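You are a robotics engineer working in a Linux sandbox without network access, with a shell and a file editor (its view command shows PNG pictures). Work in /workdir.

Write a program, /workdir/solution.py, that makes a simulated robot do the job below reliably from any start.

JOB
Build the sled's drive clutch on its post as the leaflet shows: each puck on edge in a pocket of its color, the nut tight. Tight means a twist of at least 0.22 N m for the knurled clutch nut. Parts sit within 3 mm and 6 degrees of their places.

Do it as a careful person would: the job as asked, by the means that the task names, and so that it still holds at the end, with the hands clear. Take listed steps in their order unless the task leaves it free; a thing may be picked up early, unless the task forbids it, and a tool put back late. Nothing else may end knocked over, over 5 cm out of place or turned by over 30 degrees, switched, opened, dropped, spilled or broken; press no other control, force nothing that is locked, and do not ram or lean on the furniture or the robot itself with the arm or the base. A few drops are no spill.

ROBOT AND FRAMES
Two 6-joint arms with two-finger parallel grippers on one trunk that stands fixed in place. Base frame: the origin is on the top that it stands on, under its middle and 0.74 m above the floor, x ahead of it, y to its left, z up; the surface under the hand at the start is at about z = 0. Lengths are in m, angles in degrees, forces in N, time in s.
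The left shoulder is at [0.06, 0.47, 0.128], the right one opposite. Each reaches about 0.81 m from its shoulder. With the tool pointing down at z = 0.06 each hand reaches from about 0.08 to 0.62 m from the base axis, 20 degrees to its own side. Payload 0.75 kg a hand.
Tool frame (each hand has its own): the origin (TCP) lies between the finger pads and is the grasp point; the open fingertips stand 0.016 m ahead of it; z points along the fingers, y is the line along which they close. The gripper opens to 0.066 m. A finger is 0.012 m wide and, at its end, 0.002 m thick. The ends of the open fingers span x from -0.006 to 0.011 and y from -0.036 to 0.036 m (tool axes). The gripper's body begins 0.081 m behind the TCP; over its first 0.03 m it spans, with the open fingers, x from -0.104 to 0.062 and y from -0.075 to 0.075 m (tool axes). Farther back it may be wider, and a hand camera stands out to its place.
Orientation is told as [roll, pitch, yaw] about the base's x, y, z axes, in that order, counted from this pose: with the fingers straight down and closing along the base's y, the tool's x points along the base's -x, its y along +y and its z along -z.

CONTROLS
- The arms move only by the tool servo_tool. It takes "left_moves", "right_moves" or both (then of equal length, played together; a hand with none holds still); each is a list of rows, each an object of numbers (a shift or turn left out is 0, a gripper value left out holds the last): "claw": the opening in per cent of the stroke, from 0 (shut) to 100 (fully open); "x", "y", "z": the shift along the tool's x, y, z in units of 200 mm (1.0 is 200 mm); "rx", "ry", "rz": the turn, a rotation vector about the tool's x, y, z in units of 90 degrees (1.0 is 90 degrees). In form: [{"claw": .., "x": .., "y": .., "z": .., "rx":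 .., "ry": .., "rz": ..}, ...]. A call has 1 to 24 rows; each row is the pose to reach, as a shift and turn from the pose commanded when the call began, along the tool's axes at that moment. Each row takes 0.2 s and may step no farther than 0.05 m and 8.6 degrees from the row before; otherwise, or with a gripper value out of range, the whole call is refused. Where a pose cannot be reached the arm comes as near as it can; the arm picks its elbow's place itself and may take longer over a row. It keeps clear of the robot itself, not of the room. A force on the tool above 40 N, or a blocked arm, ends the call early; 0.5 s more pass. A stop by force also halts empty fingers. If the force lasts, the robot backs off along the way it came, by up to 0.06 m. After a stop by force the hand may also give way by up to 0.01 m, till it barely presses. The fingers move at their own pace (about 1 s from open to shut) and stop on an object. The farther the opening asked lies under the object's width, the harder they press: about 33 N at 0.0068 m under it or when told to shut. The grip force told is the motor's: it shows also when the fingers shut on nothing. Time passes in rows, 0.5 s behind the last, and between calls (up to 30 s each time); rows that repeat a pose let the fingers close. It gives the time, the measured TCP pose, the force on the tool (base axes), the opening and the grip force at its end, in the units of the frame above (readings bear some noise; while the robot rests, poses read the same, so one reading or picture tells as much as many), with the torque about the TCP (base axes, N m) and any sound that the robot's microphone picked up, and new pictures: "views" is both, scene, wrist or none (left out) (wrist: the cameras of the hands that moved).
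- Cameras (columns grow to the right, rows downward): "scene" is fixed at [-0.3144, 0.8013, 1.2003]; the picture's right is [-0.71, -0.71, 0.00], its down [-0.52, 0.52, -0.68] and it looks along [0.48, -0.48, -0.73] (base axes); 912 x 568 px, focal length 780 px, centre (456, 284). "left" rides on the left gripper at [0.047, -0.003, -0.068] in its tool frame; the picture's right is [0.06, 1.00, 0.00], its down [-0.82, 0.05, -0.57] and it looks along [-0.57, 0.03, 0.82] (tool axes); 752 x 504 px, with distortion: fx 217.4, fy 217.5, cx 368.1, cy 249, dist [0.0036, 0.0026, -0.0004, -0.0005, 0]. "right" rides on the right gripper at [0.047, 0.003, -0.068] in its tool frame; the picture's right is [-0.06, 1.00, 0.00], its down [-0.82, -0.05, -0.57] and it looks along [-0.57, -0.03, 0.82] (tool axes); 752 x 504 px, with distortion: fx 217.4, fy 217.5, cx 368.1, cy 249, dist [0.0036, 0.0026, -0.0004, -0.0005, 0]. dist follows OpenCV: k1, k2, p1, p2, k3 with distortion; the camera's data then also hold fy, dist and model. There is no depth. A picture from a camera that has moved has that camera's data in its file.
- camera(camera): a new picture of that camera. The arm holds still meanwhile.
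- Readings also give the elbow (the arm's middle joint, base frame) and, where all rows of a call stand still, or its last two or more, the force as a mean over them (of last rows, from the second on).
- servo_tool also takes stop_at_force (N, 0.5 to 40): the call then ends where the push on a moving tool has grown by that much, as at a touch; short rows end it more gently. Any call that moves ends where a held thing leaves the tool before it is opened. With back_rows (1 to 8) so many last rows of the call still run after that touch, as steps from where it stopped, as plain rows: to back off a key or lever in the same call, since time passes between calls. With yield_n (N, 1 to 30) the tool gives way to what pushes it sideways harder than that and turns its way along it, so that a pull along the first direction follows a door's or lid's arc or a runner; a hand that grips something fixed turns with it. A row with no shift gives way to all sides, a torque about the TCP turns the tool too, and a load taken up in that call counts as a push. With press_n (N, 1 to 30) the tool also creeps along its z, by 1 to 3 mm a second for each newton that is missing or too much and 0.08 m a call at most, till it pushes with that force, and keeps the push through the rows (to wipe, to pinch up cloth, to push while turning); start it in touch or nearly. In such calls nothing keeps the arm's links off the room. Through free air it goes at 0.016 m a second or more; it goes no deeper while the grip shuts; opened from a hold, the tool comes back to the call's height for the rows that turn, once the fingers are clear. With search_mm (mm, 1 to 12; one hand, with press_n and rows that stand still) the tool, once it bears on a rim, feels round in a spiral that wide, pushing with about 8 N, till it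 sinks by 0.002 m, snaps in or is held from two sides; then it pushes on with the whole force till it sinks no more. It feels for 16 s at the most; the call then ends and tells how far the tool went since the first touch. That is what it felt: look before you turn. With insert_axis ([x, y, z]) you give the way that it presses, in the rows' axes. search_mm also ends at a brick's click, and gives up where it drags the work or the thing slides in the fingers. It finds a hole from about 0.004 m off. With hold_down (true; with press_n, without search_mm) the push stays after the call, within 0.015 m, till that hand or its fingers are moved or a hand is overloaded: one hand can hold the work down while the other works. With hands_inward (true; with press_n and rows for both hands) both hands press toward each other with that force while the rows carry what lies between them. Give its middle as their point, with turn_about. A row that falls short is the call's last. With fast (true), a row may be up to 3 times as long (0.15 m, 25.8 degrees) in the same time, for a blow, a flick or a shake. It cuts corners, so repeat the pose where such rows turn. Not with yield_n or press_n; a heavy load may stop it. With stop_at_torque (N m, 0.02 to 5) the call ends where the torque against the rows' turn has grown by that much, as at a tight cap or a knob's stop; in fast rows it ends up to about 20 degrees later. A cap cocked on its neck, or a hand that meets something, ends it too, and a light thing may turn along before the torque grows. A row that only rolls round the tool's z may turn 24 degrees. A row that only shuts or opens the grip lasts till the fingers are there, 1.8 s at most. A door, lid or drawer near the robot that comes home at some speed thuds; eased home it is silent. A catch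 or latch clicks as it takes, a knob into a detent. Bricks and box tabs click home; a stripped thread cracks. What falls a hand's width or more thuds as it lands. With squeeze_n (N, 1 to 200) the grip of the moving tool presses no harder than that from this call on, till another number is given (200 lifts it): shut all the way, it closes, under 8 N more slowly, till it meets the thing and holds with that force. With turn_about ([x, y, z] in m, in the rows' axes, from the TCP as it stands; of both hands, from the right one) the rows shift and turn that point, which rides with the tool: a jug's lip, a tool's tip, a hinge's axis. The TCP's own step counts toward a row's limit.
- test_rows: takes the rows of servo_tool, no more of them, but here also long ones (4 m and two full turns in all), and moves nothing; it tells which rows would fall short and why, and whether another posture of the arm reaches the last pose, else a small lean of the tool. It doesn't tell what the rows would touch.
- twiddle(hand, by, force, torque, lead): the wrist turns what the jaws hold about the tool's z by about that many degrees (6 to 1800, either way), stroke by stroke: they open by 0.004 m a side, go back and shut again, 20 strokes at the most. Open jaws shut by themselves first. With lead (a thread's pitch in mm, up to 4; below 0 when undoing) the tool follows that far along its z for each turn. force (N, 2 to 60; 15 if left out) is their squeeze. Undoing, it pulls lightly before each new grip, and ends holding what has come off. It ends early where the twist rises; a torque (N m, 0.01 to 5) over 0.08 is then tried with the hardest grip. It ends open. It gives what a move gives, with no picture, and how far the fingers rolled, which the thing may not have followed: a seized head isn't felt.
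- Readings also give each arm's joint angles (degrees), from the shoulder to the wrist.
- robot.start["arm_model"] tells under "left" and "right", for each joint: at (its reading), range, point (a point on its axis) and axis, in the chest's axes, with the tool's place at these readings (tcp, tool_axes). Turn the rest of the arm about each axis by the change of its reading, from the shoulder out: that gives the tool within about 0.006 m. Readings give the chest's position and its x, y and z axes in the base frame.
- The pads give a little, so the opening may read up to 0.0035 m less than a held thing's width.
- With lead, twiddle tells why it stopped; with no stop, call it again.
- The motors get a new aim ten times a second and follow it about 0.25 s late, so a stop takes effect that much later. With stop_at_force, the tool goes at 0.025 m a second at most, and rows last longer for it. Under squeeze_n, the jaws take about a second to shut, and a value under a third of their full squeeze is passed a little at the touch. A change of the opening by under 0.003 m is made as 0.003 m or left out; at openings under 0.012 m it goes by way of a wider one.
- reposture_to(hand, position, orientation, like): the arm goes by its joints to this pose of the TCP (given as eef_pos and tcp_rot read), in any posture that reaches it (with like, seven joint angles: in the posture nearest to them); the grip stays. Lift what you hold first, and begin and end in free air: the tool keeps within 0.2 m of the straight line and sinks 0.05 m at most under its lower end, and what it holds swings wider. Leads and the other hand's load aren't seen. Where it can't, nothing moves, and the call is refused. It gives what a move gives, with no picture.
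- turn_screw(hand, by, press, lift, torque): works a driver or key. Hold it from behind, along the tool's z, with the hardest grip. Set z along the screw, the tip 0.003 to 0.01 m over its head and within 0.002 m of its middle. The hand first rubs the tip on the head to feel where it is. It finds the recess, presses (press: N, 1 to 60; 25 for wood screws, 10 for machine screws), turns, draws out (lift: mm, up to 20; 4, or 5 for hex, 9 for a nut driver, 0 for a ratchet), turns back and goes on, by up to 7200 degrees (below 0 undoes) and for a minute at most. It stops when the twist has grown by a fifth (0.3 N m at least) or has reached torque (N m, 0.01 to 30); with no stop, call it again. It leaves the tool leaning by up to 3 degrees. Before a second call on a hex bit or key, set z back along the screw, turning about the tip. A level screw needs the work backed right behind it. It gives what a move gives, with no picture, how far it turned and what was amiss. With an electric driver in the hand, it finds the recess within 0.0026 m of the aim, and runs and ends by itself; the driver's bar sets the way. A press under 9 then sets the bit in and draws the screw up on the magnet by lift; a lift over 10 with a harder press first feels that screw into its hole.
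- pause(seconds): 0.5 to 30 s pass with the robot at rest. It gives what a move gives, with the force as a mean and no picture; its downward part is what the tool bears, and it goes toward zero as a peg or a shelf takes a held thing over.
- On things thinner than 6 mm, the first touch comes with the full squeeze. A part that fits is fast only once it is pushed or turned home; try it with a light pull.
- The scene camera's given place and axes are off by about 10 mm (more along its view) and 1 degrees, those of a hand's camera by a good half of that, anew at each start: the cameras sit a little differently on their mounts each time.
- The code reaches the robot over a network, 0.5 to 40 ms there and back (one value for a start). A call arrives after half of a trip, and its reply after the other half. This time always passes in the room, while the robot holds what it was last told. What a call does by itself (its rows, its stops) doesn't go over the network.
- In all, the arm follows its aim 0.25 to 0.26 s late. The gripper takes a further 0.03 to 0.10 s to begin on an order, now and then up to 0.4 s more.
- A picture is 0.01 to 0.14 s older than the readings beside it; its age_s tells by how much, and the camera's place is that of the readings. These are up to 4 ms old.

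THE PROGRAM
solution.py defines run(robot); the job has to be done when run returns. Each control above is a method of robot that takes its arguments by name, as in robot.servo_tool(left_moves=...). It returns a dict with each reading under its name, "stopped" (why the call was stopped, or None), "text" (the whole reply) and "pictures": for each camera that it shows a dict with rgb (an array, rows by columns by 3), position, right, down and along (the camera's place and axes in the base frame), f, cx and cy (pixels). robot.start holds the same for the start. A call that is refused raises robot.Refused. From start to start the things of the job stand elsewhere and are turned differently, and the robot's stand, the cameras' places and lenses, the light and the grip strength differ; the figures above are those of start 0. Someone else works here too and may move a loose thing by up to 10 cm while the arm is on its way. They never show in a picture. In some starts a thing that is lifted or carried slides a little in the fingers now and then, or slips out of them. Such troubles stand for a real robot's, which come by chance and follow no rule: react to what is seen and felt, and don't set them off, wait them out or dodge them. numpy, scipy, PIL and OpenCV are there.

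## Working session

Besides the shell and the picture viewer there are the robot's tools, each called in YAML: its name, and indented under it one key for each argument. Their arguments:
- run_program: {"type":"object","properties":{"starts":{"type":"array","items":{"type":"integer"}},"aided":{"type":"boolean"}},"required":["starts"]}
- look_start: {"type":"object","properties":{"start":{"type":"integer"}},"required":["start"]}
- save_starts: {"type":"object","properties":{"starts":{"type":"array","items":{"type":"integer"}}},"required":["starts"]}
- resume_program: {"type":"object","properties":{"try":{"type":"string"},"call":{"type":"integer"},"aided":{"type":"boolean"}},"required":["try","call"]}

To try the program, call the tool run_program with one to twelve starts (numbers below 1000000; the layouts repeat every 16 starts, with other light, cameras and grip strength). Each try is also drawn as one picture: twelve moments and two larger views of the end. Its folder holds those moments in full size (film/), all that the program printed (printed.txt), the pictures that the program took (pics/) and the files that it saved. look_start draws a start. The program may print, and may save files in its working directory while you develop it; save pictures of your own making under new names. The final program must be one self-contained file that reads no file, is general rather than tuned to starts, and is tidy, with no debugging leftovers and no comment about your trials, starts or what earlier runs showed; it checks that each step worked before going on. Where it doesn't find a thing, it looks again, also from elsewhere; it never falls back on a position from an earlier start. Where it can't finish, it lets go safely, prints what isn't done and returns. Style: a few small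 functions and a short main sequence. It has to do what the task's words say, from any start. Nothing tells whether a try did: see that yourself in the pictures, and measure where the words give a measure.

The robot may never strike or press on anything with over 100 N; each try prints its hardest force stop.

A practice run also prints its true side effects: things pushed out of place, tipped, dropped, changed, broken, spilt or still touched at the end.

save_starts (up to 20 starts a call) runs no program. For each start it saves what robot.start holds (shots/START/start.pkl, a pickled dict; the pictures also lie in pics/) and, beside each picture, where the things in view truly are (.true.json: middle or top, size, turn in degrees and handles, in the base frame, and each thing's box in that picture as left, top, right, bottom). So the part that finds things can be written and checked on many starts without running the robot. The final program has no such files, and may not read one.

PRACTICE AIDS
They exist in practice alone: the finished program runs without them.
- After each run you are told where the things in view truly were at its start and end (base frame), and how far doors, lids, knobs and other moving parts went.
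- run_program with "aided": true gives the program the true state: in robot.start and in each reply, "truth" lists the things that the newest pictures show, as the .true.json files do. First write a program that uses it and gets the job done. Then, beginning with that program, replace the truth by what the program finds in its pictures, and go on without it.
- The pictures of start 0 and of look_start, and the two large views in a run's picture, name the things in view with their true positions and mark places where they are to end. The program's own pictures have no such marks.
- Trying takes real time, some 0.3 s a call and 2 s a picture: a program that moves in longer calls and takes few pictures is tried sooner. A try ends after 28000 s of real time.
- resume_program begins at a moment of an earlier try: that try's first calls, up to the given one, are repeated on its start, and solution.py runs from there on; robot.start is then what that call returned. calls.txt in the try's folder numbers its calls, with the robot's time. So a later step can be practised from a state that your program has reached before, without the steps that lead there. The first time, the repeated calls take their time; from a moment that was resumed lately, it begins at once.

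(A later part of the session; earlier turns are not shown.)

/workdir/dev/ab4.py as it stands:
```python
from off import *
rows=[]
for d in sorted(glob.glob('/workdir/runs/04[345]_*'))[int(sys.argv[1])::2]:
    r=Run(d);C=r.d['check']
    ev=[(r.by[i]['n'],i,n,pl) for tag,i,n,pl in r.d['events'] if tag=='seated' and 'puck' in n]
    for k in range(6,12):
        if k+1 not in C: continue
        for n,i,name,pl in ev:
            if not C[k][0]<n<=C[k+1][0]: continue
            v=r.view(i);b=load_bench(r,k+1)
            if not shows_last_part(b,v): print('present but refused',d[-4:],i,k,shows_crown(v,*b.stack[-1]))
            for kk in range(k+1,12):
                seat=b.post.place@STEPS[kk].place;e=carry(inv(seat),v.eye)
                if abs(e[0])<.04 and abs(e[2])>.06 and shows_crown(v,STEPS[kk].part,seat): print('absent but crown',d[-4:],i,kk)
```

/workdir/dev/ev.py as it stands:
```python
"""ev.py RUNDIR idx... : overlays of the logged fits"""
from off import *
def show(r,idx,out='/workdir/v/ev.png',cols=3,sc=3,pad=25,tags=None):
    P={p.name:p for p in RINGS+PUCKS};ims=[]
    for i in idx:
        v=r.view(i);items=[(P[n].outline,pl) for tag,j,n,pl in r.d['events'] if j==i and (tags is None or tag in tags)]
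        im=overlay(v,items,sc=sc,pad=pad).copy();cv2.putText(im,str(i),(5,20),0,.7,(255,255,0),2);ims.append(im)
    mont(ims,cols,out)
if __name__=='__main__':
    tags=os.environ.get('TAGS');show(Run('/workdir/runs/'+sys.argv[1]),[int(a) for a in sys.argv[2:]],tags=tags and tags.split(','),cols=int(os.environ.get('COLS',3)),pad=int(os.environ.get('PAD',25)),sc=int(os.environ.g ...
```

```bash
cd /workdir; cat runs/046_start3020/dev.txt | cut -c1-200; sed -n '/checkpoint ===== 14 /,/checkpoint ===== 15 /p' runs/045_start3023/dev.txt | cut -c1-180
```

```text
  stack #1 [351.9  77.5   0.2] tilt [-0.1 -0.5] yaw 0.0 m0.42
  seated #1 white thrust washer [-2.  -2.2 -0.8] a1 m0.25 TRUE [350  80] z117 tilt18
  stack #2 [351.7  78.6  -0.3] tilt [-0.2 -0.2] yaw 0.0 m0.48
  seated #2 white thrust washer [ 1.   2.8 -0.7] a1 m0.25 TRUE [350  80] z117 tilt18
  stack #3 [351.  78.   0.] tilt [-0.4 -0.2] yaw 0.0 m0.42
  seated #3 white thrust washer [-2.  -0.8 -0.2] a1 m0.22 TRUE [350  80] z117 tilt18
  comb 0.02 [ -0.4  -0.6 -20.6] [3.7, -6.1, 1.4]
  comb 0.03 [ -0.7   0.3 -30.3] [1.8, -2.3, -0.8]
  comb 0.039999999999999994 [ -0.5   0.2 -38.8] [-0.4, 0.8, -1.8]
  comb 0.049999999999999996 [ -0.5   0.1 -48.9] [0.4, 0.1, -1.2]
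  comb 0.06 [ -0.6   0.6 -59. ] [-2.1, 3.3, -2.0]
  comb 0.06999999999999999 [  0.2  -0.5 -70.1] [3.4, -4.1, 1.0]
  comb 0.07999999999999999 [  0.5  -0.6 -79.4] [-0.2, 1.1, -1.0]
  comb 0.09 [  0.4   0.2 -89.4] [0.1, 0.3, -0.4]
  comb 0.09999999999999999 [ -0.5  -0.4 -99.9] [0.7, 0.5, -0.5]
  stack #4 [351.5  78.1  -0. ] tilt [-0.3 -0.2] yaw 0.0 m0.58
  seated #4 white thrust washer [-0.2  1.4  0.3] a2 m0.41 TRUE [350  80] z58 tilt0
  checkpoint ===== 14 call 523 t 1206
  seen #92 steel washer [ 515.4 -174.2   15.8] tilt 0 m0.77 TRUE [ 515 -175] z14 tilt0
  seen #93 steel washer [ 515.5 -174.4   16.3] tilt 0 m0.77 TRUE [ 515 -175] z14 tilt0
  gripped right [-0.1  0.  -2.7] open 42.8 tipz 13.5 lean 0 F28
  aside right [120.    5.    0.1] got [120.2   6.5   6.9] [-0.3 -2.8 -0.8]
  seen #94 steel washer [120.3  -1.8   0.4] tilt 0 m0.62 TRUE [119   6] z0 tilt0
  gripped left [0.9 0.  1.3] open 42.2 tipz 1.7 lean 1 F29
  held #95 shift [ 1.3  0.1 -1.9] turn [ 0.   0.3 -0. ] m0.62 open 42.2
  stack #95 [355.9 168.3   0.5] tilt [-0.6  0.4] yaw -29.7 m0.52
  sighted [ 21.8 -21.3] z174.9 tilt [ 0. -0.] TRUE [ 22. -21.] z174 tilt0
  held #96 shift [-0.1  0.1  0.2] turn [ 0.  -0.4 -0. ] m0.61 open 42.2
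  stack #96 [356.8 167.2   0.7] tilt [ 0.1 -0.2] yaw -29.6 m0.60
  sighted [-0.1  1.2] z154.6 tilt [0.4 0. ] TRUE [ 1. -0.] z154 tilt0
  settled [0.2 0.3] z156.7 tilt [-0.1  0.2] call 564
  through [0.4 0.1] z151.8 tilt [0.7 0. ] TRUE [ 1. -1.] z150 tilt2
  held #97 shift [-0.  -0.   0.7] turn [-0.1 -1.4 -0. ] m0.61 open 42.2
  MISHAP 566 the steel washer has caught on the post
  held #98 shift [ 0.  -0.1 -0.2] turn [-0.1  1.  -0. ] m0.68 open 42.2
  aside left [195. 125.   0.] got [196.4 123.2   1.3] [ 0.8 -0.1 -0.3]
  seen #99 steel washer [198.  123.6  -0.2] tilt 0 m0.63 TRUE [195 133] z0 tilt0
  gripped left [-0.5  0.   1.8] open 42.8 tipz 1.5 lean 0 F29
  held #100 shift [ 1.  0. -2.] turn [0.1 0.5 0. ] m0.66 open 42.8
  stack #100 [355.9 168.    0.3] tilt [-0.4  0.2] yaw -29.6 m0.52
  sighted [ 21.3 -21.9] z172.9 tilt [ 0.7 -0.3] TRUE [ 22. -22.] z172 tilt1
  held #101 shift [-0.2 -0.   0.8] turn [-0.  -2.4  0. ] m0.64 open 42.8
  stack #101 [356.8 167.1   0.5] tilt [-0.  -0.1] yaw -29.6 m0.55
  sighted [0.3 1.4] z150.9 tilt [-1.5  0.4] TRUE [ 1. -0.] z150 tilt1
  settled [-0.8  0.3] z158.9 tilt [-2.8  0.6] call 600
  through [0.1 0.1] z150.7 tilt [-1.7  0.1] TRUE [ 1. -1.] z149 tilt4
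  held #102 shift [ 0.3  0.2 -0.1] turn [0.4 2.5 0. ] m0.69 open 42.8
  MISHAP 602 the steel washer has caught on the post
  held #103 shift [-0.2 -0.3 -0.2] turn [-0.4  2.1  0. ] m0.66 open 42.8
  aside left [195.  125.    0.2] got [195.3 124.3   1.4] [ 1.3 -1.7 -1.5]
  seen #104 steel washer [195.6 123.6  -0.1] tilt 0 m0.64 TRUE [193 133] z0 tilt0
  gripped left [-0.4  0.   1.5] open 42.2 tipz 1.4 lean 0 F29
  held #105 shift [ 0.9 -0.  -1.5] turn [0.  0.1 0. ] m0.65 open 42.2
  stack #105 [356.  168.1   0.6] tilt [-0.5  0.1] yaw -29.6 m0.51
  sighted [ 21.5 -21.5] z173.1 tilt [ 0.2 -0. ] TRUE [ 22. -21.] z172 tilt1
  held #106 shift [-0.3  0.   0.7] turn [-0.2 -1.7 -0. ] m0.68 open 42.2
  stack #106 [356.8 167.3   0.7] tilt [ 0.1 -0.1] yaw -29.6 m0.58
  sighted [-1.3  1.3] z152.9 tilt [-1.   0.1] TRUE [-0. -0.] z153 tilt1
  settled [-0.   0.1] z156.3 tilt [-2.   0.3] call 635
  through [-0.5  0.1] z145.1 tilt [-0.3 -0.1] TRUE [-0. -1.] z144 tilt2
  held #107 shift [ 0.4  0.1 -1.1] turn [0.2 2.8 0. ] m0.63 open 42.2
  low [-0.7 -0.3] z135.0 tilt [-0.3  0. ] call 638
  stack #108 [356.5 167.2   0.1] tilt [-0.  -0.5] yaw -29.6 m0.57
  seated #108 steel washer [ 0.1 -0.5 -1.3] a1 m0.68 TRUE [350 179] z132 tilt0
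  checkpoint ===== 15 call 643 t 1440
```

```bash
cd /workdir
dev/build.sh; cp solution.py dev/sol_047.py; cat dev/build.sh
```

```text
1751 solution.py
#!/bin/bash
# usage: build.sh [experiment.py]   (dev build with logging);  build.sh final
cd /workdir
if [ "$1" = final ]; then cat dev/src/*.py > solution.py; else cat dev/src/*.py $1 dev/wrap.py > solution.py; fi
python3 -m py_compile solution.py && wc -l solution.py
```

run_program:
  starts: [3024,3025,3026,3027,3028,3029,3030,3031,3032,3033,3034,3035]
  aided: true

```text
start 3024: the program ran to its end; ended at 1779 s after 809 calls; force stops 0; side effects: none; picture: runs/047_start3024/film.png
truly, at the start (base frame, m): bronze bushing middle [0.447, 0.049, 0.011], turned -55.0 degrees; white thrust washer middle [0.515, 0.045, 0.016], turned -90.0 degrees; sliding sheave middle [0.239, 0.357, 0.026], turned 67.0 degrees; black spring seat middle [0.515, -0.03, 0.016], turned -90.0 degrees; black spring seat middle [0.515, -0.105, 0.016], turned -90.0 degrees; yellow clutch spring middle [0.482, 0.141, 0.012], turned -32.0 degrees; red clutch puck middle [0.305, 0.045, 0.019], turned -180.0 degrees; blue clutch puck middle [0.305, -0.051, 0.019], turned -180.0 degrees; red clutch puck middle [0.305, -0.003, 0.019], turned -180.0 degrees; blue clutch puck middle [0.305, -0.147, 0.019], turned -180.0 degrees; red clutch puck middle [0.305, -0.099, 0.019], turned -180.0 degrees; blue clutch puck middle [0.305, -0.195, 0.019], turned -180.0 degrees; stepped steel collar middle [0.477, -0.285, 0.009], turned 59.0 degrees; clutch cover middle [0.521, 0.541, 0.008], turned 95.0 degrees; steel clutch washer middle [0.515, -0.175, 0.016], turned -90.0 degrees; knurled clutch nut middle [0.194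, -0.069, 0.008], turned -102.0 degrees
truly, at the end (base frame, m): sliding sheave middle [0.35, 0.18, 0.088], turned 18.0 degrees; clutch cover middle [0.351, 0.179, 0.124], turned -3.0 degrees; steel clutch washer middle [0.351, 0.18, 0.134], turned 108.0 degrees; knurled clutch nut middle [0.35, 0.18, 0.144], turned -146.0 degrees; wheel middle [0.35, -0.68, 0.17], turned -90.0 degrees; wheel middle [0.35, -0.68, 0.104], turned -90.0 degrees; cracked wheel middle [0.45, -0.42, 0.022], turned -90.0 degrees; axle spacer middle [0.35, -0.68, 0.071], turned -90.0 degrees; wheel middle [0.35, -0.68, 0.038], turned -90.0 degrees
Mishap: the right arm was stopped in row 17 (right hand): the held thing left the tool
The clutch is built and its nut is tight.
cpu 90 calls 809 time 1779 checkpoint [16]

start 3025: the program ran to its end; ended at 2173 s after 975 calls; force stops 0; side effects: none; picture: runs/047_start3025/film.png
truly, at the start (base frame, m): bronze bushing middle [0.141, 0.101, 0.011], turned -106.0 degrees; white thrust washer middle [0.465, -0.055, 0.016], turned -90.0 degrees; sliding sheave middle [0.205, 0.331, 0.026], turned 66.0 degrees; black spring seat middle [0.465, -0.13, 0.016], turned -90.0 degrees; black spring seat middle [0.463, -0.206, 0.016], turned -93.0 degrees; yellow clutch spring middle [0.378, 0.195, 0.012], turned 58.0 degrees; red clutch puck middle [0.255, -0.055, 0.019], turned -180.0 degrees; blue clutch puck middle [0.255, -0.151, 0.019], turned -180.0 degrees; red clutch puck middle [0.255, -0.103, 0.019], turned -180.0 degrees; blue clutch puck middle [0.255, -0.247, 0.019], turned -180.0 degrees; red clutch puck middle [0.255, -0.199, 0.019], turned -180.0 degrees; blue clutch puck middle [0.255, -0.295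, 0.019], turned -180.0 degrees; stepped steel collar middle [0.159, -0.233, 0.009], turned 9.0 degrees; clutch cover middle [0.553, 0.423, 0.008], turned 63.0 degrees; steel clutch washer middle [0.466, -0.28, 0.016], turned -90.0 degrees; knurled clutch nut middle [0.326, -0.017, 0.008], turned 42.0 degrees
truly, at the end (base frame, m): sliding sheave middle [0.3, 0.081, 0.088], turned 37.0 degrees; clutch cover middle [0.3, 0.08, 0.124], turned -6.0 degrees; steel clutch washer middle [0.3, 0.079, 0.134], turned -178.0 degrees; knurled clutch nut middle [0.3, 0.08, 0.144], turned 33.0 degrees; cracked wheel middle [0.4, -0.52, 0.022], turned -90.0 degrees; wheel middle [0.3, -0.78, 0.17], turned -90.0 degrees; wheel middle [0.3, -0.78, 0.104], turned -90.0 degrees; wheel middle [0.3, -0.78, 0.038], turned -90.0 degrees
Mishap: the white thrust washer has caught on the post
Mishap: the white thrust washer has caught on the post
Mishap: the left arm was stopped in row 9 (left hand): the held thing left the tool
The clutch is built and its nut is tight.
cpu 115 calls 975 time 2173 checkpoint [16]

start 3026: the program ran to its end; ended at 1633 s after 742 calls; force stops 0; side effects: none; picture: runs/047_start3026/film.png
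truly, at the start (base frame, m): bronze bushing middle [0.15, 0.157, 0.011], turned -39.0 degrees; white thrust washer middle [0.465, -0.005, 0.016], turned -90.0 degrees; sliding sheave middle [0.327, 0.397, 0.026], turned -27.0 degrees; black spring seat middle [0.465, -0.08, 0.016], turned -90.0 degrees; black spring seat middle [0.465, -0.155, 0.016], turned -90.0 degrees; yellow clutch spring middle [0.173, 0.045, 0.012], turned 29.0 degrees; red clutch puck middle [0.255, -0.005, 0.019], turned -180.0 degrees; blue clutch puck middle [0.255, -0.101, 0.019], turned -180.0 degrees; red clutch puck middle [0.255, -0.053, 0.019], turned -180.0 degrees; blue clutch puck middle [0.255, -0.197, 0.019], turned -180.0 degrees; red clutch puck middle [0.255, -0.149, 0.019], turned -180.0 degrees; blue clutch puck middle [0.255, -0.245, 0.019], turned -180.0 degrees; stepped steel collar middle [0.381, -0.052, 0.009], turned -8.0 degrees; clutch cover middle [0.531, 0.518, 0.008], turned 83.0 degrees; steel clutch washer middle [0.464, -0.236, 0.016], turned -92.0 degrees; knurled clutch nut middle [0.165, -0.07, 0.008], turned -51.0 degrees
truly, at the end (base frame, m): sliding sheave middle [0.299, 0.13, 0.088], turned -79.0 degrees; clutch cover middle [0.3, 0.13, 0.124], turned 10.0 degrees; steel clutch washer middle [0.3, 0.129, 0.134], turned 134.0 degrees; knurled clutch nut middle [0.3, 0.13, 0.144], turned -70.0 degrees; cracked wheel middle [0.4, -0.47, 0.022], turned -90.0 degrees; wheel middle [0.3, -0.73, 0.17], turned -90.0 degrees; wheel middle [0.3, -0.73, 0.104], turned -90.0 degrees; wheel middle [0.3, -0.73, 0.038], turned -90.0 degrees; axle leaflet middle [0.614, -0.56, 0.133], turned -90.0 degrees
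The clutch is built and its nut is tight.
cpu 87 calls 742 time 1633 checkpoint [16]

start 3027: the program ran to its end; ended at 1722 s after 773 calls; force stops 0; side effects: none; picture: runs/047_start3027/film.png
truly, at the start (base frame, m): bronze bushing middle [0.242, 0.234, 0.011], turned 4.0 degrees; white thrust washer middle [0.515, 0.045, 0.016], turned -90.0 degrees; sliding sheave middle [0.286, 0.399, 0.026], turned -128.0 degrees; black spring seat middle [0.515, -0.03, 0.016], turned -90.0 degrees; black spring seat middle [0.515, -0.105, 0.016], turned -90.0 degrees; yellow clutch spring middle [0.477, 0.192, 0.012], turned 85.0 degrees; red clutch puck middle [0.305, 0.045, 0.019], turned -180.0 degrees; blue clutch puck middle [0.305, -0.051, 0.019], turned -180.0 degrees; red clutch puck middle [0.305, -0.003, 0.019], turned -180.0 degrees; blue clutch puck middle [0.305, -0.147, 0.019], turned -180.0 degrees; red clutch puck middle [0.305, -0.099, 0.019], turned -180.0 degrees; blue clutch puck middle [0.305, -0.195, 0.019], turned -180.0 degrees; stepped steel collar middle [0.456, -0.275, 0.009], turned 68.0 degrees; clutch cover middle [0.602, 0.528, 0.008], turned 118.0 degrees; steel clutch washer middle [0.515, -0.175, 0.016], turned -90.0 degrees; knurled clutch nut middle [0.293, -0.286, 0.008], turned 61.0 degrees
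truly, at the end (base frame, m): bronze bushing middle [0.35, 0.179, 0.047], turned 10.0 degrees; sliding sheave middle [0.35, 0.18, 0.088], turned -172.0 degrees; clutch cover middle [0.35, 0.179, 0.124], turned 50.0 degrees; steel clutch washer middle [0.35, 0.18, 0.134], turned 138.0 degrees; knurled clutch nut middle [0.35, 0.18, 0.144], turned 21.0 degrees; wheel middle [0.35, -0.68, 0.17], turned -90.0 degrees; wheel middle [0.35, -0.68, 0.104], turned -90.0 degrees; cracked wheel middle [0.45, -0.42, 0.022], turned -90.0 degrees; wheel middle [0.35, -0.68, 0.038], turned -90.0 degrees
The clutch is built and its nut is tight.
cpu 92 calls 773 time 1722 checkpoint [16]

start 3028: the program ran to its end; ended at 1926 s after 875 calls; force stops 0; side effects: none; picture: runs/047_start3028/film.png
truly, at the start (base frame, m): bronze bushing middle [0.219, 0.25, 0.011], turned -119.0 degrees; white thrust washer middle [0.465, -0.005, 0.016], turned -90.0 degrees; sliding sheave middle [0.336, 0.415, 0.026], turned -9.0 degrees; black spring seat middle [0.462, -0.077, 0.016], turned -88.0 degrees; black spring seat middle [0.46, -0.147, 0.016], turned -89.0 degrees; yellow clutch spring middle [0.414, 0.232, 0.012], turned -19.0 degrees; red clutch puck middle [0.255, -0.005, 0.019], turned -180.0 degrees; blue clutch puck middle [0.255, -0.101, 0.019], turned -180.0 degrees; red clutch puck middle [0.255, -0.053, 0.019], turned -180.0 degrees; blue clutch puck middle [0.255, -0.197, 0.019], turned -180.0 degrees; red clutch puck middle [0.255, -0.149, 0.019], turned -180.0 degrees; blue clutch puck middle [0.255, -0.245, 0.019], turned -180.0 degrees; stepped steel collar middle [0.121, 0.074, 0.009], turned -50.0 degrees; clutch cover middle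 [0.565, 0.483, 0.008], turned 68.0 degrees; steel clutch washer middle [0.465, -0.225, 0.016], turned -90.0 degrees; knurled clutch nut middle [0.148, -0.278, 0.008], turned 64.0 degrees
truly, at the end (base frame, m): bronze bushing middle [0.3, 0.131, 0.047], turned -125.0 degrees; sliding sheave middle [0.3, 0.13, 0.088], turned -80.0 degrees; clutch cover middle [0.3, 0.129, 0.124], turned 14.0 degrees; steel clutch washer middle [0.3, 0.129, 0.134], turned 18.0 degrees; knurled clutch nut middle [0.3, 0.13, 0.144], turned -110.0 degrees; cracked wheel middle [0.4, -0.47, 0.022], turned -90.0 degrees; wheel middle [0.3, -0.73, 0.17], turned -90.0 degrees; wheel middle [0.3, -0.73, 0.104], turned -90.0 degrees; wheel middle [0.3, -0.73, 0.038], turned -90.0 degrees; axle leaflet middle [0.614, -0.56, 0.133], turned -90.0 degrees
Mishap: the clutch cover isn't where it was
Mishap: the steel washer doesn't go down
The clutch is built and its nut is tight.
cpu 103 calls 875 time 1926 checkpoint [16]

start 3029: the program ran to its end; ended at 1959 s after 864 calls; force stops 0; side effects: none; picture: runs/047_start3029/film.png
truly, at the start (base frame, m): bronze bushing middle [0.155, 0.193, 0.011], turned -44.0 degrees; white thrust washer middle [0.465, 0.095, 0.016], turned -90.0 degrees; sliding sheave middle [0.358, 0.525, 0.026], turned -68.0 degrees; black spring seat middle [0.465, 0.02, 0.016], turned -90.0 degrees; black spring seat middle [0.462, -0.058, 0.016], turned -91.0 degrees; yellow clutch spring middle [0.439, 0.226, 0.012], turned 127.0 degrees; red clutch puck middle [0.255, 0.095, 0.019], turned -180.0 degrees; blue clutch puck middle [0.255, -0.001, 0.019], turned -180.0 degrees; red clutch puck middle [0.255, 0.047, 0.019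], turned -180.0 degrees; blue clutch puck middle [0.255, -0.097, 0.019], turned -180.0 degrees; red clutch puck middle [0.255, -0.049, 0.019], turned -180.0 degrees; blue clutch puck middle [0.255, -0.145, 0.019], turned -180.0 degrees; stepped steel collar middle [0.152, 0.098, 0.009], turned -87.0 degrees; clutch cover middle [0.56, 0.556, 0.008], turned -96.0 degrees; steel clutch washer middle [0.465, -0.125, 0.016], turned -90.0 degrees; knurled clutch nut middle [0.263, -0.219, 0.008], turned 129.0 degrees
truly, at the end (base frame, m): sliding sheave middle [0.299, 0.23, 0.088], turned -149.0 degrees; clutch cover middle [0.3, 0.23, 0.124], turned -179.0 degrees; steel clutch washer middle [0.3, 0.229, 0.134], turned -91.0 degrees; knurled clutch nut middle [0.3, 0.23, 0.144], turned 131.0 degrees; wheel middle [0.3, -0.63, 0.17], turned -90.0 degrees; wheel middle [0.3, -0.63, 0.104], turned -90.0 degrees; cracked wheel middle [0.4, -0.37, 0.022], turned -90.0 degrees; wheel middle [0.3, -0.63, 0.038], turned -90.0 degrees; axle leaflet middle [0.614, -0.46, 0.133], turned -90.0 degrees
Mishap: the black spring seat isn't where it was
Mishap: the right arm fell short
Mishap: the left arm fell short
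Mishap: the black spring seat has no room around it
The clutch is built and its nut is tight.
cpu 133 calls 864 time 1959 checkpoint [16]

start 3030: the program ran to its end; ended at 1743 s after 786 calls; force stops 0; side effects: none; picture: runs/047_start3030/film.png
truly, at the start (base frame, m): bronze bushing middle [0.332, 0.082, 0.011], turned -25.0 degrees; white thrust washer middle [0.415, 0.045, 0.016], turned -90.0 degrees; sliding sheave middle [0.236, 0.598, 0.026], turned -6.0 degrees; black spring seat middle [0.416, -0.023, 0.016], turned -97.0 degrees; black spring seat middle [0.415, -0.105, 0.016], turned -90.0 degrees; yellow clutch spring middle [0.28, 0.33, 0.012], turned -175.0 degrees; red clutch puck middle [0.205, 0.045, 0.019], turned -180.0 degrees; blue clutch puck middle [0.205, -0.051, 0.019], turned -180.0 degrees; red clutch puck middle [0.205, -0.003, 0.019], turned -180.0 degrees; blue clutch puck middle [0.205, -0.147, 0.019], turned -180.0 degrees; red clutch puck middle [0.205, -0.099, 0.019], turned -180.0 degrees; blue clutch puck middle [0.205, -0.195, 0.019], turned -180.0 degrees; stepped steel collar middle [0.371, 0.222, 0.009], turned 70.0 degrees; clutch cover middle [0.465, 0.565, 0.008], turned 36.0 degrees; steel clutch washer middle [0.415, -0.175, 0.016], turned -90.0 degrees; knurled clutch nut middle [0.281, -0.235, 0.008], turned -51.0 degrees
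truly, at the end (base frame, m): sliding sheave middle [0.25, 0.18, 0.088], turned -118.0 degrees; clutch cover middle [0.25, 0.18, 0.124], turned -58.0 degrees; steel clutch washer middle [0.249, 0.18, 0.134], turned 103.0 degrees; knurled clutch nut middle [0.25, 0.18, 0.144], turned 97.0 degrees; wheel middle [0.25, -0.68, 0.17], turned -90.0 degrees; cracked wheel middle [0.35, -0.42, 0.022], turned -90.0 degrees; axle spacer middle [0.25, -0.68, 0.137], turned -90.0 degrees; wheel middle [0.25, -0.68, 0.104], turned -90.0 degrees; axle spacer middle [0.25, -0.68, 0.071], turned -90.0 degrees; wheel middle [0.25, -0.68, 0.038], turned -90.0 degrees; axle leaflet middle [0.564, -0.51, 0.133], turned -90.0 degrees
The clutch is built and its nut is tight.
cpu 97 calls 786 time 1743 checkpoint [16]

start 3031: the program ran to its end; ended at 1533 s after 694 calls; force stops 0; side effects: none; picture: runs/047_start3031/film.png
truly, at the start (base frame, m): bronze bushing middle [0.318, 0.037, 0.011], turned -83.0 degrees; white thrust washer middle [0.465, 0.095, 0.016], turned -90.0 degrees; sliding sheave middle [0.242, 0.555, 0.026], turned -27.0 degrees; black spring seat middle [0.465, 0.02, 0.016], turned -90.0 degrees; black spring seat middle [0.468, -0.055, 0.016], turned -86.0 degrees; yellow clutch spring middle [0.235, 0.4, 0.012], turned -103.0 degrees; red clutch puck middle [0.255, 0.095, 0.019], turned -180.0 degrees; blue clutch puck middle [0.255, -0.001, 0.019], turned -180.0 degrees; red clutch puck middle [0.255, 0.047, 0.019], turned -180.0 degrees; blue clutch puck middle [0.255, -0.097, 0.019], turned -180.0 degrees; red clutch puck middle [0.255, -0.049, 0.019], turned -180.0 degrees; blue clutch puck middle [0.255, -0.145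, 0.019], turned -180.0 degrees; stepped steel collar middle [0.264, -0.236, 0.009], turned 175.0 degrees; clutch cover middle [0.451, 0.571, 0.008], turned -84.0 degrees; steel clutch washer middle [0.465, -0.125, 0.016], turned -90.0 degrees; knurled clutch nut middle [0.33, -0.038, 0.008], turned -118.0 degrees
truly, at the end (base frame, m): sliding sheave middle [0.3, 0.23, 0.088], turned -113.0 degrees; clutch cover middle [0.301, 0.23, 0.124], turned -161.0 degrees; steel clutch washer middle [0.3, 0.23, 0.134], turned 167.0 degrees; knurled clutch nut middle [0.3, 0.23, 0.144], turned -153.0 degrees; wheel middle [0.3, -0.63, 0.17], turned -90.0 degrees; wheel middle [0.3, -0.63, 0.104], turned -90.0 degrees; cracked wheel middle [0.4, -0.37, 0.022], turned -90.0 degrees; wheel middle [0.3, -0.63, 0.038], turned -90.0 degrees; axle leaflet middle [0.614, -0.46, 0.133], turned -90.0 degrees
Mishap: the steel washer isn't where it was
The clutch is built and its nut is tight.
cpu 93 calls 694 time 1533 checkpoint [16]

start 3032: the program ran to its end; ended at 2420 s after 1058 calls; force stops 0; side effects: none; picture: runs/047_start3032/film.png
truly, at the start (base frame, m): bronze bushing middle [0.201, 0.129, 0.011], turned 5.0 degrees; white thrust washer middle [0.514, 0.055, 0.016], turned -86.0 degrees; sliding sheave middle [0.357, 0.458, 0.026], turned 4.0 degrees; black spring seat middle [0.515, -0.03, 0.016], turned -90.0 degrees; black spring seat middle [0.515, -0.105, 0.016], turned -90.0 degrees; yellow clutch spring middle [0.24, 0.247, 0.012], turned -73.0 degrees; red clutch puck middle [0.305, 0.045, 0.019], turned -180.0 degrees; blue clutch puck middle [0.305, -0.051, 0.019], turned -180.0 degrees; red clutch puck middle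 [0.305, -0.003, 0.019], turned -180.0 degrees; blue clutch puck middle [0.305, -0.147, 0.019], turned -180.0 degrees; red clutch puck middle [0.305, -0.099, 0.019], turned -180.0 degrees; blue clutch puck middle [0.305, -0.195, 0.019], turned -180.0 degrees; stepped steel collar middle [0.42, 0.037, 0.009], turned -2.0 degrees; clutch cover middle [0.537, 0.566, 0.008], turned 97.0 degrees; steel clutch washer middle [0.515, -0.175, 0.016], turned -90.0 degrees; knurled clutch nut middle [0.137, 0.07, 0.008], turned -105.0 degrees
truly, at the end (base frame, m): bronze bushing middle [0.35, 0.181, 0.047], turned 26.0 degrees; sliding sheave middle [0.349, 0.18, 0.088], turned -49.0 degrees; clutch cover middle [0.35, 0.18, 0.124], turned 27.0 degrees; steel clutch washer middle [0.35, 0.179, 0.134], turned -111.0 degrees; knurled clutch nut middle [0.35, 0.18, 0.144], turned 119.0 degrees; wheel middle [0.35, -0.68, 0.17], turned -90.0 degrees; wheel middle [0.35, -0.68, 0.104], turned -90.0 degrees; cracked wheel middle [0.45, -0.42, 0.022], turned -90.0 degrees; axle spacer middle [0.35, -0.68, 0.071], turned -90.0 degrees; wheel middle [0.35, -0.68, 0.038], turned -90.0 degrees
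Mishap: the white thrust washer isn't where it was
Mishap: the black spring seat can't be brought into the left hand
Mishap: the black spring seat can't be brought into the left hand
Mishap: the black spring seat can't be brought into the left hand
Mishap: the black spring seat can't be brought into the left hand
Mishap: the black spring seat can't be brought into the left hand
Mishap: the black spring seat can't be brought into the left hand
Mishap: the black spring seat can't be brought into the left hand
Mishap: the black spring seat can't be brought into the left hand
Mishap: the black spring seat isn't between the fingers
Mishap: the steel washer isn't where it was
Mishap: the right arm was stopped in row 19 (right hand): the held thing left the tool
The clutch is built and its nut is tight.
cpu 145 calls 1058 time 2420 checkpoint [16]

start 3033: the program ran to its end; ended at 1841 s after 817 calls; force stops 0; side effects: none; picture: runs/047_start3033/film.png
truly, at the start (base frame, m): bronze bushing middle [0.151, 0.024, 0.011], turned 161.0 degrees; white thrust washer middle [0.415, -0.055, 0.016], turned -90.0 degrees; sliding sheave middle [0.096, 0.246, 0.026], turned -4.0 degrees; black spring seat middle [0.416, -0.123, 0.016], turned -89.0 degrees; black spring seat middle [0.415, -0.205, 0.016], turned -90.0 degrees; yellow clutch spring middle [0.143, 0.113, 0.012], turned 101.0 degrees; red clutch puck middle [0.205, -0.055, 0.019], turned -180.0 degrees; blue clutch puck middle [0.205, -0.151, 0.019], turned -180.0 degrees; red clutch puck middle [0.205, -0.103, 0.019], turned -180.0 degrees; blue clutch puck middle [0.205, -0.247, 0.019], turned -180.0 degrees; red clutch puck middle [0.205, -0.199, 0.019], turned -180.0 degrees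; blue clutch puck middle [0.205, -0.295, 0.019], turned -180.0 degrees; stepped steel collar middle [0.505, -0.194, 0.009], turned -74.0 degrees; clutch cover middle [0.346, 0.467, 0.008], turned 169.0 degrees; steel clutch washer middle [0.415, -0.275, 0.016], turned -90.0 degrees; knurled clutch nut middle [0.276, -0.361, 0.008], turned 104.0 degrees
truly, at the end (base frame, m): sliding sheave middle [0.25, 0.08, 0.088], turned 5.0 degrees; clutch cover middle [0.251, 0.079, 0.124], turned 91.0 degrees; steel clutch washer middle [0.25, 0.08, 0.134], turned 156.0 degrees; knurled clutch nut middle [0.25, 0.08, 0.144], turned 9.0 degrees; cracked wheel middle [0.35, -0.52, 0.022], turned -90.0 degrees; wheel middle [0.25, -0.78, 0.17], turned -90.0 degrees; axle spacer middle [0.25, -0.78, 0.137], turned -90.0 degrees; wheel middle [0.25, -0.78, 0.104], turned -90.0 degrees; axle leaflet middle [0.564, -0.61, 0.133], turned -90.0 degrees; axle spacer middle [0.25, -0.78, 0.071], turned -90.0 degrees; clutch leaflet middle [0.562, 0.183, 0.133], turned -91.0 degrees; wheel middle [0.25, -0.78, 0.038], turned -90.0 degrees
Mishap: the right arm was stopped in row 5 (right hand): the held thing left the tool
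The clutch is built and its nut is tight.
cpu 104 calls 817 time 1841 checkpoint [16]

start 3034: the program ran to its end; ended at 2010 s after 962 calls; force stops 0; side effects: none; picture: runs/047_start3034/film.png
truly, at the start (base frame, m): bronze bushing middle [0.198, 0.333, 0.011], turned -23.0 degrees; white thrust washer middle [0.465, 0.045, 0.016], turned -90.0 degrees; sliding sheave middle [0.305, 0.494, 0.026], turned -166.0 degrees; black spring seat middle [0.465, -0.03, 0.016], turned -90.0 degrees; black spring seat middle [0.465, -0.105, 0.016], turned -90.0 degrees; yellow clutch spring middle [0.267, 0.343, 0.012], turned -87.0 degrees; red clutch puck middle [0.255, 0.045, 0.019], turned -180.0 degrees; blue clutch puck middle [0.255, -0.051, 0.019], turned -180.0 degrees; red clutch puck middle [0.255, -0.003, 0.019], turned -180.0 degrees; blue clutch puck middle [0.255, -0.147, 0.019], turned -180.0 degrees; red clutch puck middle [0.255, -0.099, 0.019], turned -180.0 degrees; blue clutch puck middle [0.255, -0.195, 0.019], turned -180.0 degrees; stepped steel collar middle [0.164, 0.236, 0.009], turned -19.0 degrees; clutch cover middle [0.535, 0.545, 0.008], turned -180.0 degrees; steel clutch washer middle [0.465, -0.175, 0.016], turned -90.0 degrees; knurled clutch nut middle [0.439, 0.327, 0.008], turned 165.0 degrees
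truly, at the end (base frame, m): sliding sheave middle [0.3, 0.18, 0.088], turned 97.0 degrees; clutch cover middle [0.3, 0.18, 0.124], turned 71.0 degrees; steel clutch washer middle [0.299, 0.18, 0.134], turned -4.0 degrees; knurled clutch nut middle [0.3, 0.18, 0.144], turned 168.0 degrees; wheel middle [0.3, -0.68, 0.17], turned -90.0 degrees; cracked wheel middle [0.4, -0.42, 0.022], turned -90.0 degrees; wheel middle [0.3, -0.68, 0.104], turned -90.0 degrees; wheel middle [0.3, -0.68, 0.038], turned -90.0 degrees; axle leaflet middle [0.614, -0.51, 0.133], turned -90.0 degrees
Mishap: the white thrust washer has caught on the post
Mishap: the left arm was stopped in row 7 (left hand): the held thing left the tool
The clutch is built and its nut is tight.
cpu 84 calls 962 time 2010 checkpoint [16]

start 3035: the program ran to its end; ended at 1819 s after 798 calls; force stops 0; side effects: none; picture: runs/047_start3035/film.png
truly, at the start (base frame, m): bronze bushing middle [0.314, 0.055, 0.011], turned 85.0 degrees; white thrust washer middle [0.415, -0.005, 0.016], turned -90.0 degrees; sliding sheave middle [0.198, 0.291, 0.026], turned 1.0 degrees; black spring seat middle [0.419, -0.071, 0.016], turned -87.0 degrees; black spring seat middle [0.415, -0.155, 0.016], turned -90.0 degrees; yellow clutch spring middle [0.392, 0.163, 0.012], turned -136.0 degrees; red clutch puck middle [0.205, -0.005, 0.019], turned -180.0 degrees; blue clutch puck middle [0.205, -0.101, 0.019], turned -180.0 degrees; red clutch puck middle [0.205, -0.053, 0.019], turned -180.0 degrees; blue clutch puck middle [0.205, -0.197, 0.019], turned -180.0 degrees; red clutch puck middle [0.205, -0.149, 0.019], turned -180.0 degrees; blue clutch puck middle [0.205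, -0.245, 0.019], turned -180.0 degrees; stepped steel collar middle [0.132, 0.052, 0.009], turned -121.0 degrees; clutch cover middle [0.373, 0.503, 0.008], turned 116.0 degrees; steel clutch washer middle [0.415, -0.225, 0.016], turned -90.0 degrees; knurled clutch nut middle [0.317, -0.25, 0.008], turned 126.0 degrees
truly, at the end (base frame, m): sliding sheave middle [0.25, 0.131, 0.088], turned -24.0 degrees; clutch cover middle [0.25, 0.13, 0.124], turned 27.0 degrees; steel clutch washer middle [0.25, 0.13, 0.134], turned 180.0 degrees; knurled clutch nut middle [0.25, 0.13, 0.144], turned 30.0 degrees; cracked wheel middle [0.35, -0.47, 0.022], turned -90.0 degrees; wheel middle [0.25, -0.73, 0.17], turned -90.0 degrees; wheel middle [0.25, -0.73, 0.104], turned -90.0 degrees; axle leaflet middle [0.564, -0.56, 0.133], turned -90.0 degrees; wheel middle [0.25, -0.73, 0.038], turned -90.0 degrees
The clutch is built and its nut is tight.
cpu 118 calls 798 time 1820 checkpoint [16]
```

```bash
cd /workdir; cat > dev/ctx2.sh <<'E'
#!/bin/bash
# ctx2.sh RUN CHECKPOINT : log of one step without the routine lines
sed -n "/checkpoint ===== $2 /,/checkpoint ===== $(($2+1)) /p" /workdir/runs/$1/dev.txt | grep -v -E "^\s*(stack|settled|sighted|low|held|caught|new) " | cut -c1-${3:-170}
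E
chmod +x dev/ctx2.sh; grep -n -E "checkpoint|MISHAP" runs/047_start3029/dev.txt | grep -B1 MISHAP | cut -c1-120; dev/ctx2.sh 047_start3029 3 230; echo ======; grep -n -E "checkpoint|MISHAP" runs/047_start3032/dev.txt | grep -B1 MISHAP | cut -c1-120
```

```text
89:  checkpoint ===== 5 call 219 t 503
94:  MISHAP 244 the black spring seat isn't where it was
97:  MISHAP 255 the right arm fell short
100:  MISHAP 267 the left arm fell short
101:  MISHAP 272 the black spring seat has no room around it
  checkpoint ===== 3 call 148 t 344
  seen #34 black spring seat [469.7  13.5  21.8] tilt 0 m0.68 TRUE [465  20] z14 tilt0
  gripped right [-2.3  0.  -4.5] open 52.4 tipz 16.8 lean 20 F23
  aside right [120.    5.    1.7] got [120.1   5.4   7. ] [-0.1 -2.2 -0.6]
  seen #35 black spring seat [107.2   7.7   1.3] tilt 0 m0.55 TRUE [114  12] z0 tilt0
  gripped left [ 0.2  0.  -0.2] open 52.6 tipz 1.0 lean 0 F24
  through [0.4 0.5] z103.5 tilt [ 1.6 -0.3] TRUE [1. 0.] z101 tilt5
  seated #39 black spring seat [-0.3  0.7  0.6] a3 m0.62 TRUE [300 230] z80 tilt0
  checkpoint ===== 4 call 196 t 455
======
25:  checkpoint ===== 1 call 80 t 204
30:  MISHAP 102 the white thrust washer isn't where it was
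--
59:  checkpoint ===== 3 call 159 t 368
69:  MISHAP 187 the black spring seat can't be brought into the left hand
79:  MISHAP 217 the black spring seat can't be brought into the left hand
89:  MISHAP 247 the black spring seat can't be brought into the left hand
99:  MISHAP 277 the black spring seat can't be brought into the left hand
109:  MISHAP 307 the black spring seat can't be brought into the left hand
119:  MISHAP 337 the black spring seat can't be brought into the left hand
129:  MISHAP 367 the black spring seat can't be brought into the left hand
139:  MISHAP 397 the black spring seat can't be brought into the left hand
147:  MISHAP 424 the black spring seat isn't between the fingers
--
313:  checkpoint ===== 14 call 814 t 1905
315:  MISHAP 818 the steel washer isn't where it was
320:  MISHAP 835 the right arm was stopped in row 19 (right hand): the held thing left the tool
```

```bash
cd /workdir; dev/ctx2.sh 047_start3029 5 260; echo =====; dev/ctx2.sh 047_start3032 3 | sed -n '1,14p;78,110p'; dev/ctx2.sh 047_start3032 1 | head -12;  sed -n '/checkpoint ===== 14 /,/checkpoint ===== 15 /p' runs/047_start3028/dev.txt | cut -c1-150 | head -22
```

```text
  checkpoint ===== 5 call 219 t 503
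  seen #45 black spring seat [465.9 -64.6  21.6] tilt 0 m0.59 TRUE [462 -58] z14 tilt0
  gripped right [-0.5  0.  -3.3] open 52.1 tipz 18.3 lean 10 F24
  aside right [120.    5.    0.9] got [119.6   6.8   5.9] [ 0.4  3.5 -0.1]
  seen #46 black spring seat [100.1  27.9  -2.6] tilt 0 m0.05 TRUE [ 60 -65] z0 tilt0
  MISHAP 244 the black spring seat isn't where it was
  found #47 black spring seat [ 53.6 -64.8   9.4] tilt 2 m0.61 TRUE [ 60 -65] z0 tilt0
   !! 255 servo_tool None ["right hand out of reach, approached as far as the arm can: row 10 (row 10: the arm would meet the robot's body; short by 0.005 m and 0.0 degrees)"]
  MISHAP 255 the right arm fell short
  seen #48 black spring seat [ 52.6 -67.6   2.4] tilt 1 m0.65 TRUE [ 60 -65] z0 tilt0
   !! 267 servo_tool None ["left hand out of reach, approached as far as the arm can: row 5 (row 5: the arm would meet the robot's body; short by 0.006 m and 0.0 degrees)"]
  MISHAP 267 the left arm fell short
  MISHAP 272 the black spring seat has no room around it
  found #50 black spring seat [ 57.4 -76.3  -3.6] tilt 0 m0.51 TRUE [ 60 -65] z0 tilt0
  seen #51 black spring seat [ 66.2 -70.6   2.4] tilt 0 m0.50 TRUE [ 60 -65] z0 tilt0
  gripped right [3.1 0.  2.7] open 51.9 tipz 6.4 lean 31 F23
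  aside right [120.  -25.    3.4] got [119.7 -21.5   6.9] [1.3 1.6 0.5]
  seen #52 black spring seat [104.9 -17.5   1.6] tilt 2 m0.59 TRUE [112 -14] z0 tilt0
  seen #53 black spring seat [116.9 -20.9   2.2] tilt 1 m0.53 TRUE [112 -14] z0 tilt0
  gripped right [ 1.5 -0.   3.3] open 51.9 tipz 5.8 lean 20 F24
  aside right [120.  -25.    3.4] got [120.3 -22.6   5.7] [ 0.8 -0.4 -1.4]
  seen #54 black spring seat [107.7 -18.8   3. ] tilt 5 m0.63 TRUE [114 -15] z0 tilt0
  gripped left [-0.4  0.2 -2. ] open 52.2 tipz 1.0 lean 1 F24
  through [0.3 0.4] z108.9 tilt [-1.5  0.5] TRUE [-0.  0.] z107 tilt3
  seated #58 black spring seat [0.8 0.5 1.1] a3 m0.54 TRUE [300 230] z108 tilt0
  checkpoint ===== 6 call 364 t 891
=====
  checkpoint ===== 3 call 159 t 368
  seen #36 black spring seat [513.3 -23.8   5.2] tilt 5 m0.57 TRUE [515 -30] z14 tilt0
  seen #37 black spring seat [514.3 -22.1   7.5] tilt 6 m0.65 TRUE [515 -30] z14 tilt0
  seen #38 black spring seat [513.8 -23.3   5.8] tilt 7 m0.65 TRUE [515 -30] z14 tilt0
  seen #39 black spring seat [514.3 -22.5   7.4] tilt 7 m0.64 TRUE [515 -30] z14 tilt0
  seen #40 black spring seat [514.3 -23.7   6.2] tilt 7 m0.66 TRUE [515 -30] z14 tilt0
  seen #41 black spring seat [514.2 -22.7   7.2] tilt 7 m0.65 TRUE [515 -30] z14 tilt0
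  seen #42 black spring seat [514.  -23.2   5.9] tilt 7 m0.64 TRUE [515 -30] z14 tilt0
  seen #43 black spring seat [514.2 -22.6   7.1] tilt 7 m0.65 TRUE [515 -30] z14 tilt0
  seen #44 black spring seat [514.  -23.4   6. ] tilt 7 m0.64 TRUE [515 -30] z14 tilt0
  MISHAP 187 the black spring seat can't be brought into the left hand
  seen #45 black spring seat [514.6 -23.1   7.4] tilt 7 m0.65 TRUE [515 -30] z14 tilt0
  seen #46 black spring seat [514.3 -23.4   5.9] tilt 7 m0.63 TRUE [515 -30] z14 tilt0
  seen #47 black spring seat [514.5 -22.9   7.1] tilt 7 m0.66 TRUE [515 -30] z14 tilt0
  seen #105 black spring seat [514.4 -22.7   7.2] tilt 7 m0.64 TRUE [515 -30] z14 tilt0
  seen #106 black spring seat [513.9 -23.8   5.8] tilt 7 m0.64 TRUE [515 -30] z14 tilt0
  seen #107 black spring seat [514.2 -22.7   7. ] tilt 7 m0.63 TRUE [515 -30] z14 tilt0
  MISHAP 397 the black spring seat can't be brought into the left hand
  seen #108 black spring seat [513.6 -23.7   6.1] tilt 7 m0.64 TRUE [515 -30] z14 tilt0
  seen #109 black spring seat [514.  -23.    7.6] tilt 7 m0.66 TRUE [515 -30] z14 tilt0
  seen #110 black spring seat [514.4 -23.7   5.9] tilt 7 m0.65 TRUE [515 -30] z14 tilt0
  seen #111 black spring seat [514.6 -22.8   7.3] tilt 7 m0.64 TRUE [515 -30] z14 tilt0
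  seen #112 black spring seat [514.2 -23.6   6. ] tilt 7 m0.64 TRUE [515 -30] z14 tilt0
  seen #113 black spring seat [514.2 -22.7   6.9] tilt 7 m0.64 TRUE [515 -30] z14 tilt0
  seen #114 black spring seat [513.9 -23.8   6.5] tilt 7 m0.64 TRUE [515 -30] z14 tilt0
  MISHAP 424 the black spring seat isn't between the fingers
  found #115 black spring seat [501.3 -26.2  21.7] tilt 37 m0.62 TRUE [493 -26] z-2 tilt22
  seen #116 black spring seat [494.8 -19.7   9.3] tilt 40 m0.53 TRUE [493 -26] z-2 tilt22
  gripped right [ 2.3 -0.   1.8] open 52.4 tipz 12.0 lean 30 F33
  aside right [210.   20.    0.9] got [210.   21.7  -3.3] [-0.6 -5.  -0.7]
  seen #117 black spring seat [209.2   5.9  -2.6] tilt 1 m0.66 TRUE [207  12] z0 tilt0
  gripped left [2.4 0.  2.2] open 52.1 tipz -0.3 lean 0 F32
  through [-0.4  0.2] z103.1 tilt [-0.7 -0.9] TRUE [-0. -0.] z102 tilt4
  seated #121 black spring seat [-0.   0.6  1. ] a2 m0.53 TRUE [350 179] z80 tilt0
  checkpoint ===== 4 call 481 t 1149
  checkpoint ===== 1 call 80 t 204
  seen #23 white thrust washer [516.1  47.8  14.7] tilt 0 m0.70 TRUE [514  55] z14 tilt0
  gripped left [-2.6  0.  -3.2] open 42.3 tipz 10.8 lean 20 F32
  aside left [195.  125.    1.6] got [195.8 124.    2.4] [-1.3  0.5 -2. ]
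  seen #24 white thrust washer [178.  128.7   1.7] tilt 0 m0.03 TRUE [132 138] z0 tilt0
  MISHAP 102 the white thrust washer isn't where it was
  found #25 white thrust washer [133.2 134.4   7.3] tilt 0 m0.76 TRUE [132 138] z0 tilt0
  seen #26 white thrust washer [134.2 133.6   0.8] tilt 0 m0.68 TRUE [132 138] z0 tilt0
  gripped left [ 1.3 -0.  -0.4] open 42.6 tipz 0.3 lean 0 F33
  through [-0.1  0.1] z122.6 tilt [ 1.7 -1.9] TRUE [-0. -0.] z119 tilt6
  seated #30 white thrust washer [-0.8  1.5  0.2] a1 m0.41 TRUE [350 180] z58 tilt0
  checkpoint ===== 2 call 134 t 317
  checkpoint ===== 14 call 527 t 1216
  seen #91 steel washer [ 470.2 -221.8   15.1] tilt 0 m0.68 TRUE [ 465 -225] z14 tilt0
  gripped right [-1.9  0.  -4.8] open 42.7 tipz 10.3 lean 0 F22
  aside right [120.   5.   0.] got [120.2   6.1   3. ] [0.2 2.9 1.7]
  seen #92 steel washer [121.1   1.4   0.2] tilt 0 m0.71 TRUE [117   4] z0 tilt0
  gripped left [0.4 0.  1. ] open 42.5 tipz 1.2 lean 0 F22
  held #93 shift [-0.   0.2 -0.7] turn [ 0.7 -1.2 -0. ] m0.58 open 42.5
  stack #93 [304.2 129.    0.6] tilt [-0.5  0.3] yaw 37.5 m0.46
  sighted [ 17.1 -24.7] z172.7 tilt [0.7 1.1] TRUE [ 17. -25.] z172 tilt0
  held #94 shift [-0.1 -0.1  0.4] turn [ 0.2 -1.   0. ] m0.61 open 42.5
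  stack #94 [305.4 128.4   0.6] tilt [0. 0.] yaw 37.5 m0.58
  sighted [-2.2 -0.1] z157.2 tilt [0.2 0.8] TRUE [-1. -1.] z157 tilt1
  settled [-0.   0.1] z157.6 tilt [0.1 1.1] call 569
  through [-0.3  0. ] z146.6 tilt [ 0.2 -0.7] TRUE [ 1. -1.] z134 tilt35
  held #95 shift [6.4 0.1 6. ] turn [ 0.1 -0.9  0. ] m0.43 open 42.3
  low [-0.2 -0.2] z145.4 tilt [-0.1  1.5] call 572
  MISHAP 572 the steel washer doesn't go down
  held #96 shift [ 1.8  0.1 -2.8] turn [ 0.3 34.4 -0.1] m0.40 open 42.3
  aside left [375.  275.    2.6] got [377.4 274.4   4.4] [-0.4 -0.8 -0.2]
  seen #97 steel washer [376.9 278.1  -0.2] tilt 0 m0.73 TRUE [372 278] z0 tilt0
  gripped left [-0.6  0.   0.7] open 42.9 tipz 0.5 lean 1 F22
  held #98 shift [ 1.5  0.1 -0.4] turn [ 0.5 -2.2 -0. ] m0.61 open 42.9
```

```bash
cd /workdir/dev; TAGS=seen PAD=60 COLS=3 SC=3 python ev.py 047_start3032 36 37 38 23 116 117; grep -n "seen .* black spring seat" ../runs/04[3457]*/dev.txt | grep "z14 tilt0" | sed -E 's/.*start([0-9]+).*\[ *([-0-9.]+) +([-0-9.]+) +([-0-9.]+) *\] tilt ([0-9]+) m([0-9.]+).*/\1 \4 \5 \6/' | awk '$1!=3032{printf "%s:%d/%d/%.2f ", $1,$2,$3,$4}'
```

```text
104:9/2/0.59 104:12/4/0.65 104:11/1/0.61 105:14/0/0.61 105:14/0/0.58 113:17/1/0.65 113:19/1/0.63 116:15/1/0.63 116:15/0/0.62 117:18/0/0.69 117:19/0/0.61 123:17/1/0.68 123:18/0/0.56 124:15/1/0.64 124:15/1/0.61 127:19/2/0.65 127:19/1/0.63 2045:17/1/0.70 2045:16/0/0.65 2048:18/0/0.72 2048:19/0/0.65 2055:15/1/0.66 2055:17/1/0.68 3000:15/0/0.68 3000:11/4/0.63 3000:13/3/0.64 3001:14/0/0.64 3001:14/1/0.61 3002:19/1/0.66 3002:18/1/0.59 3003:19/0/0.66 3003:16/0/0.65 3003:20/1/0.66 3003:20/1/0.68 3003:20/1/0.63 3004:16/1/0.66 3004:15/1/0.63 3005:17/1/0.67 3005:16/0/0.63 3006:23/1/0.66 3006:23/1/0.63 3007:18/2/0.69 3007:19/2/0.70 3008:19/0/0.73 3008:19/0/0.70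 3009:18/1/0.63 3009:21/1/0.63 3010:19/1/0.64 3010:20/1/0.60 3011:13/1/0.68 3011:12/1/0.69 3012:15/1/0.61 3012:15/0/0.61 3013:19/0/0.67 3013:19/0/0.67 3014:16/1/0.66 3014:16/0/0.59 3014:16/1/0.59 3015:15/1/0.66 3015:16/2/0.67 3016:17/2/0.63 3016:17/1/0.62 3017:13/0/0.66 3017:13/1/0.65 3018:15/1/0.69 3018:15/1/0.66 3019:18/1/0.72 3019:18/0/0.64 3021:17/0/0.59 3021:15/0/0.60 3022:20/0/0.63 3022:21/0/0.57 3023:16/2/0.69 3023:16/2/0.68 3024:17/0/0.72 3024:17/0/0.66 3025:17/1/0.62 3025:17/2/0.66 3025:19/0/0.58 3026:18/0/0.65 3026:19/0/0.59 3027:13/1/0.67 3027:13/1/0.67 3028:16/1/0.64 3028:17/1/0.62 3029:21/0/0.68 3029:21/0/0.59 3030:15/0/0.62 3030:15/0/0.56 3030:15/1/0.63 3031:17/0/0.73 3031:15/0/0.60 3033:14/0/0.59 3033:13/1/0.56 3034:14/2/0.69 3034:14/0/0.67 3035:18/0/0.67 3035:18/1/0.65 
```

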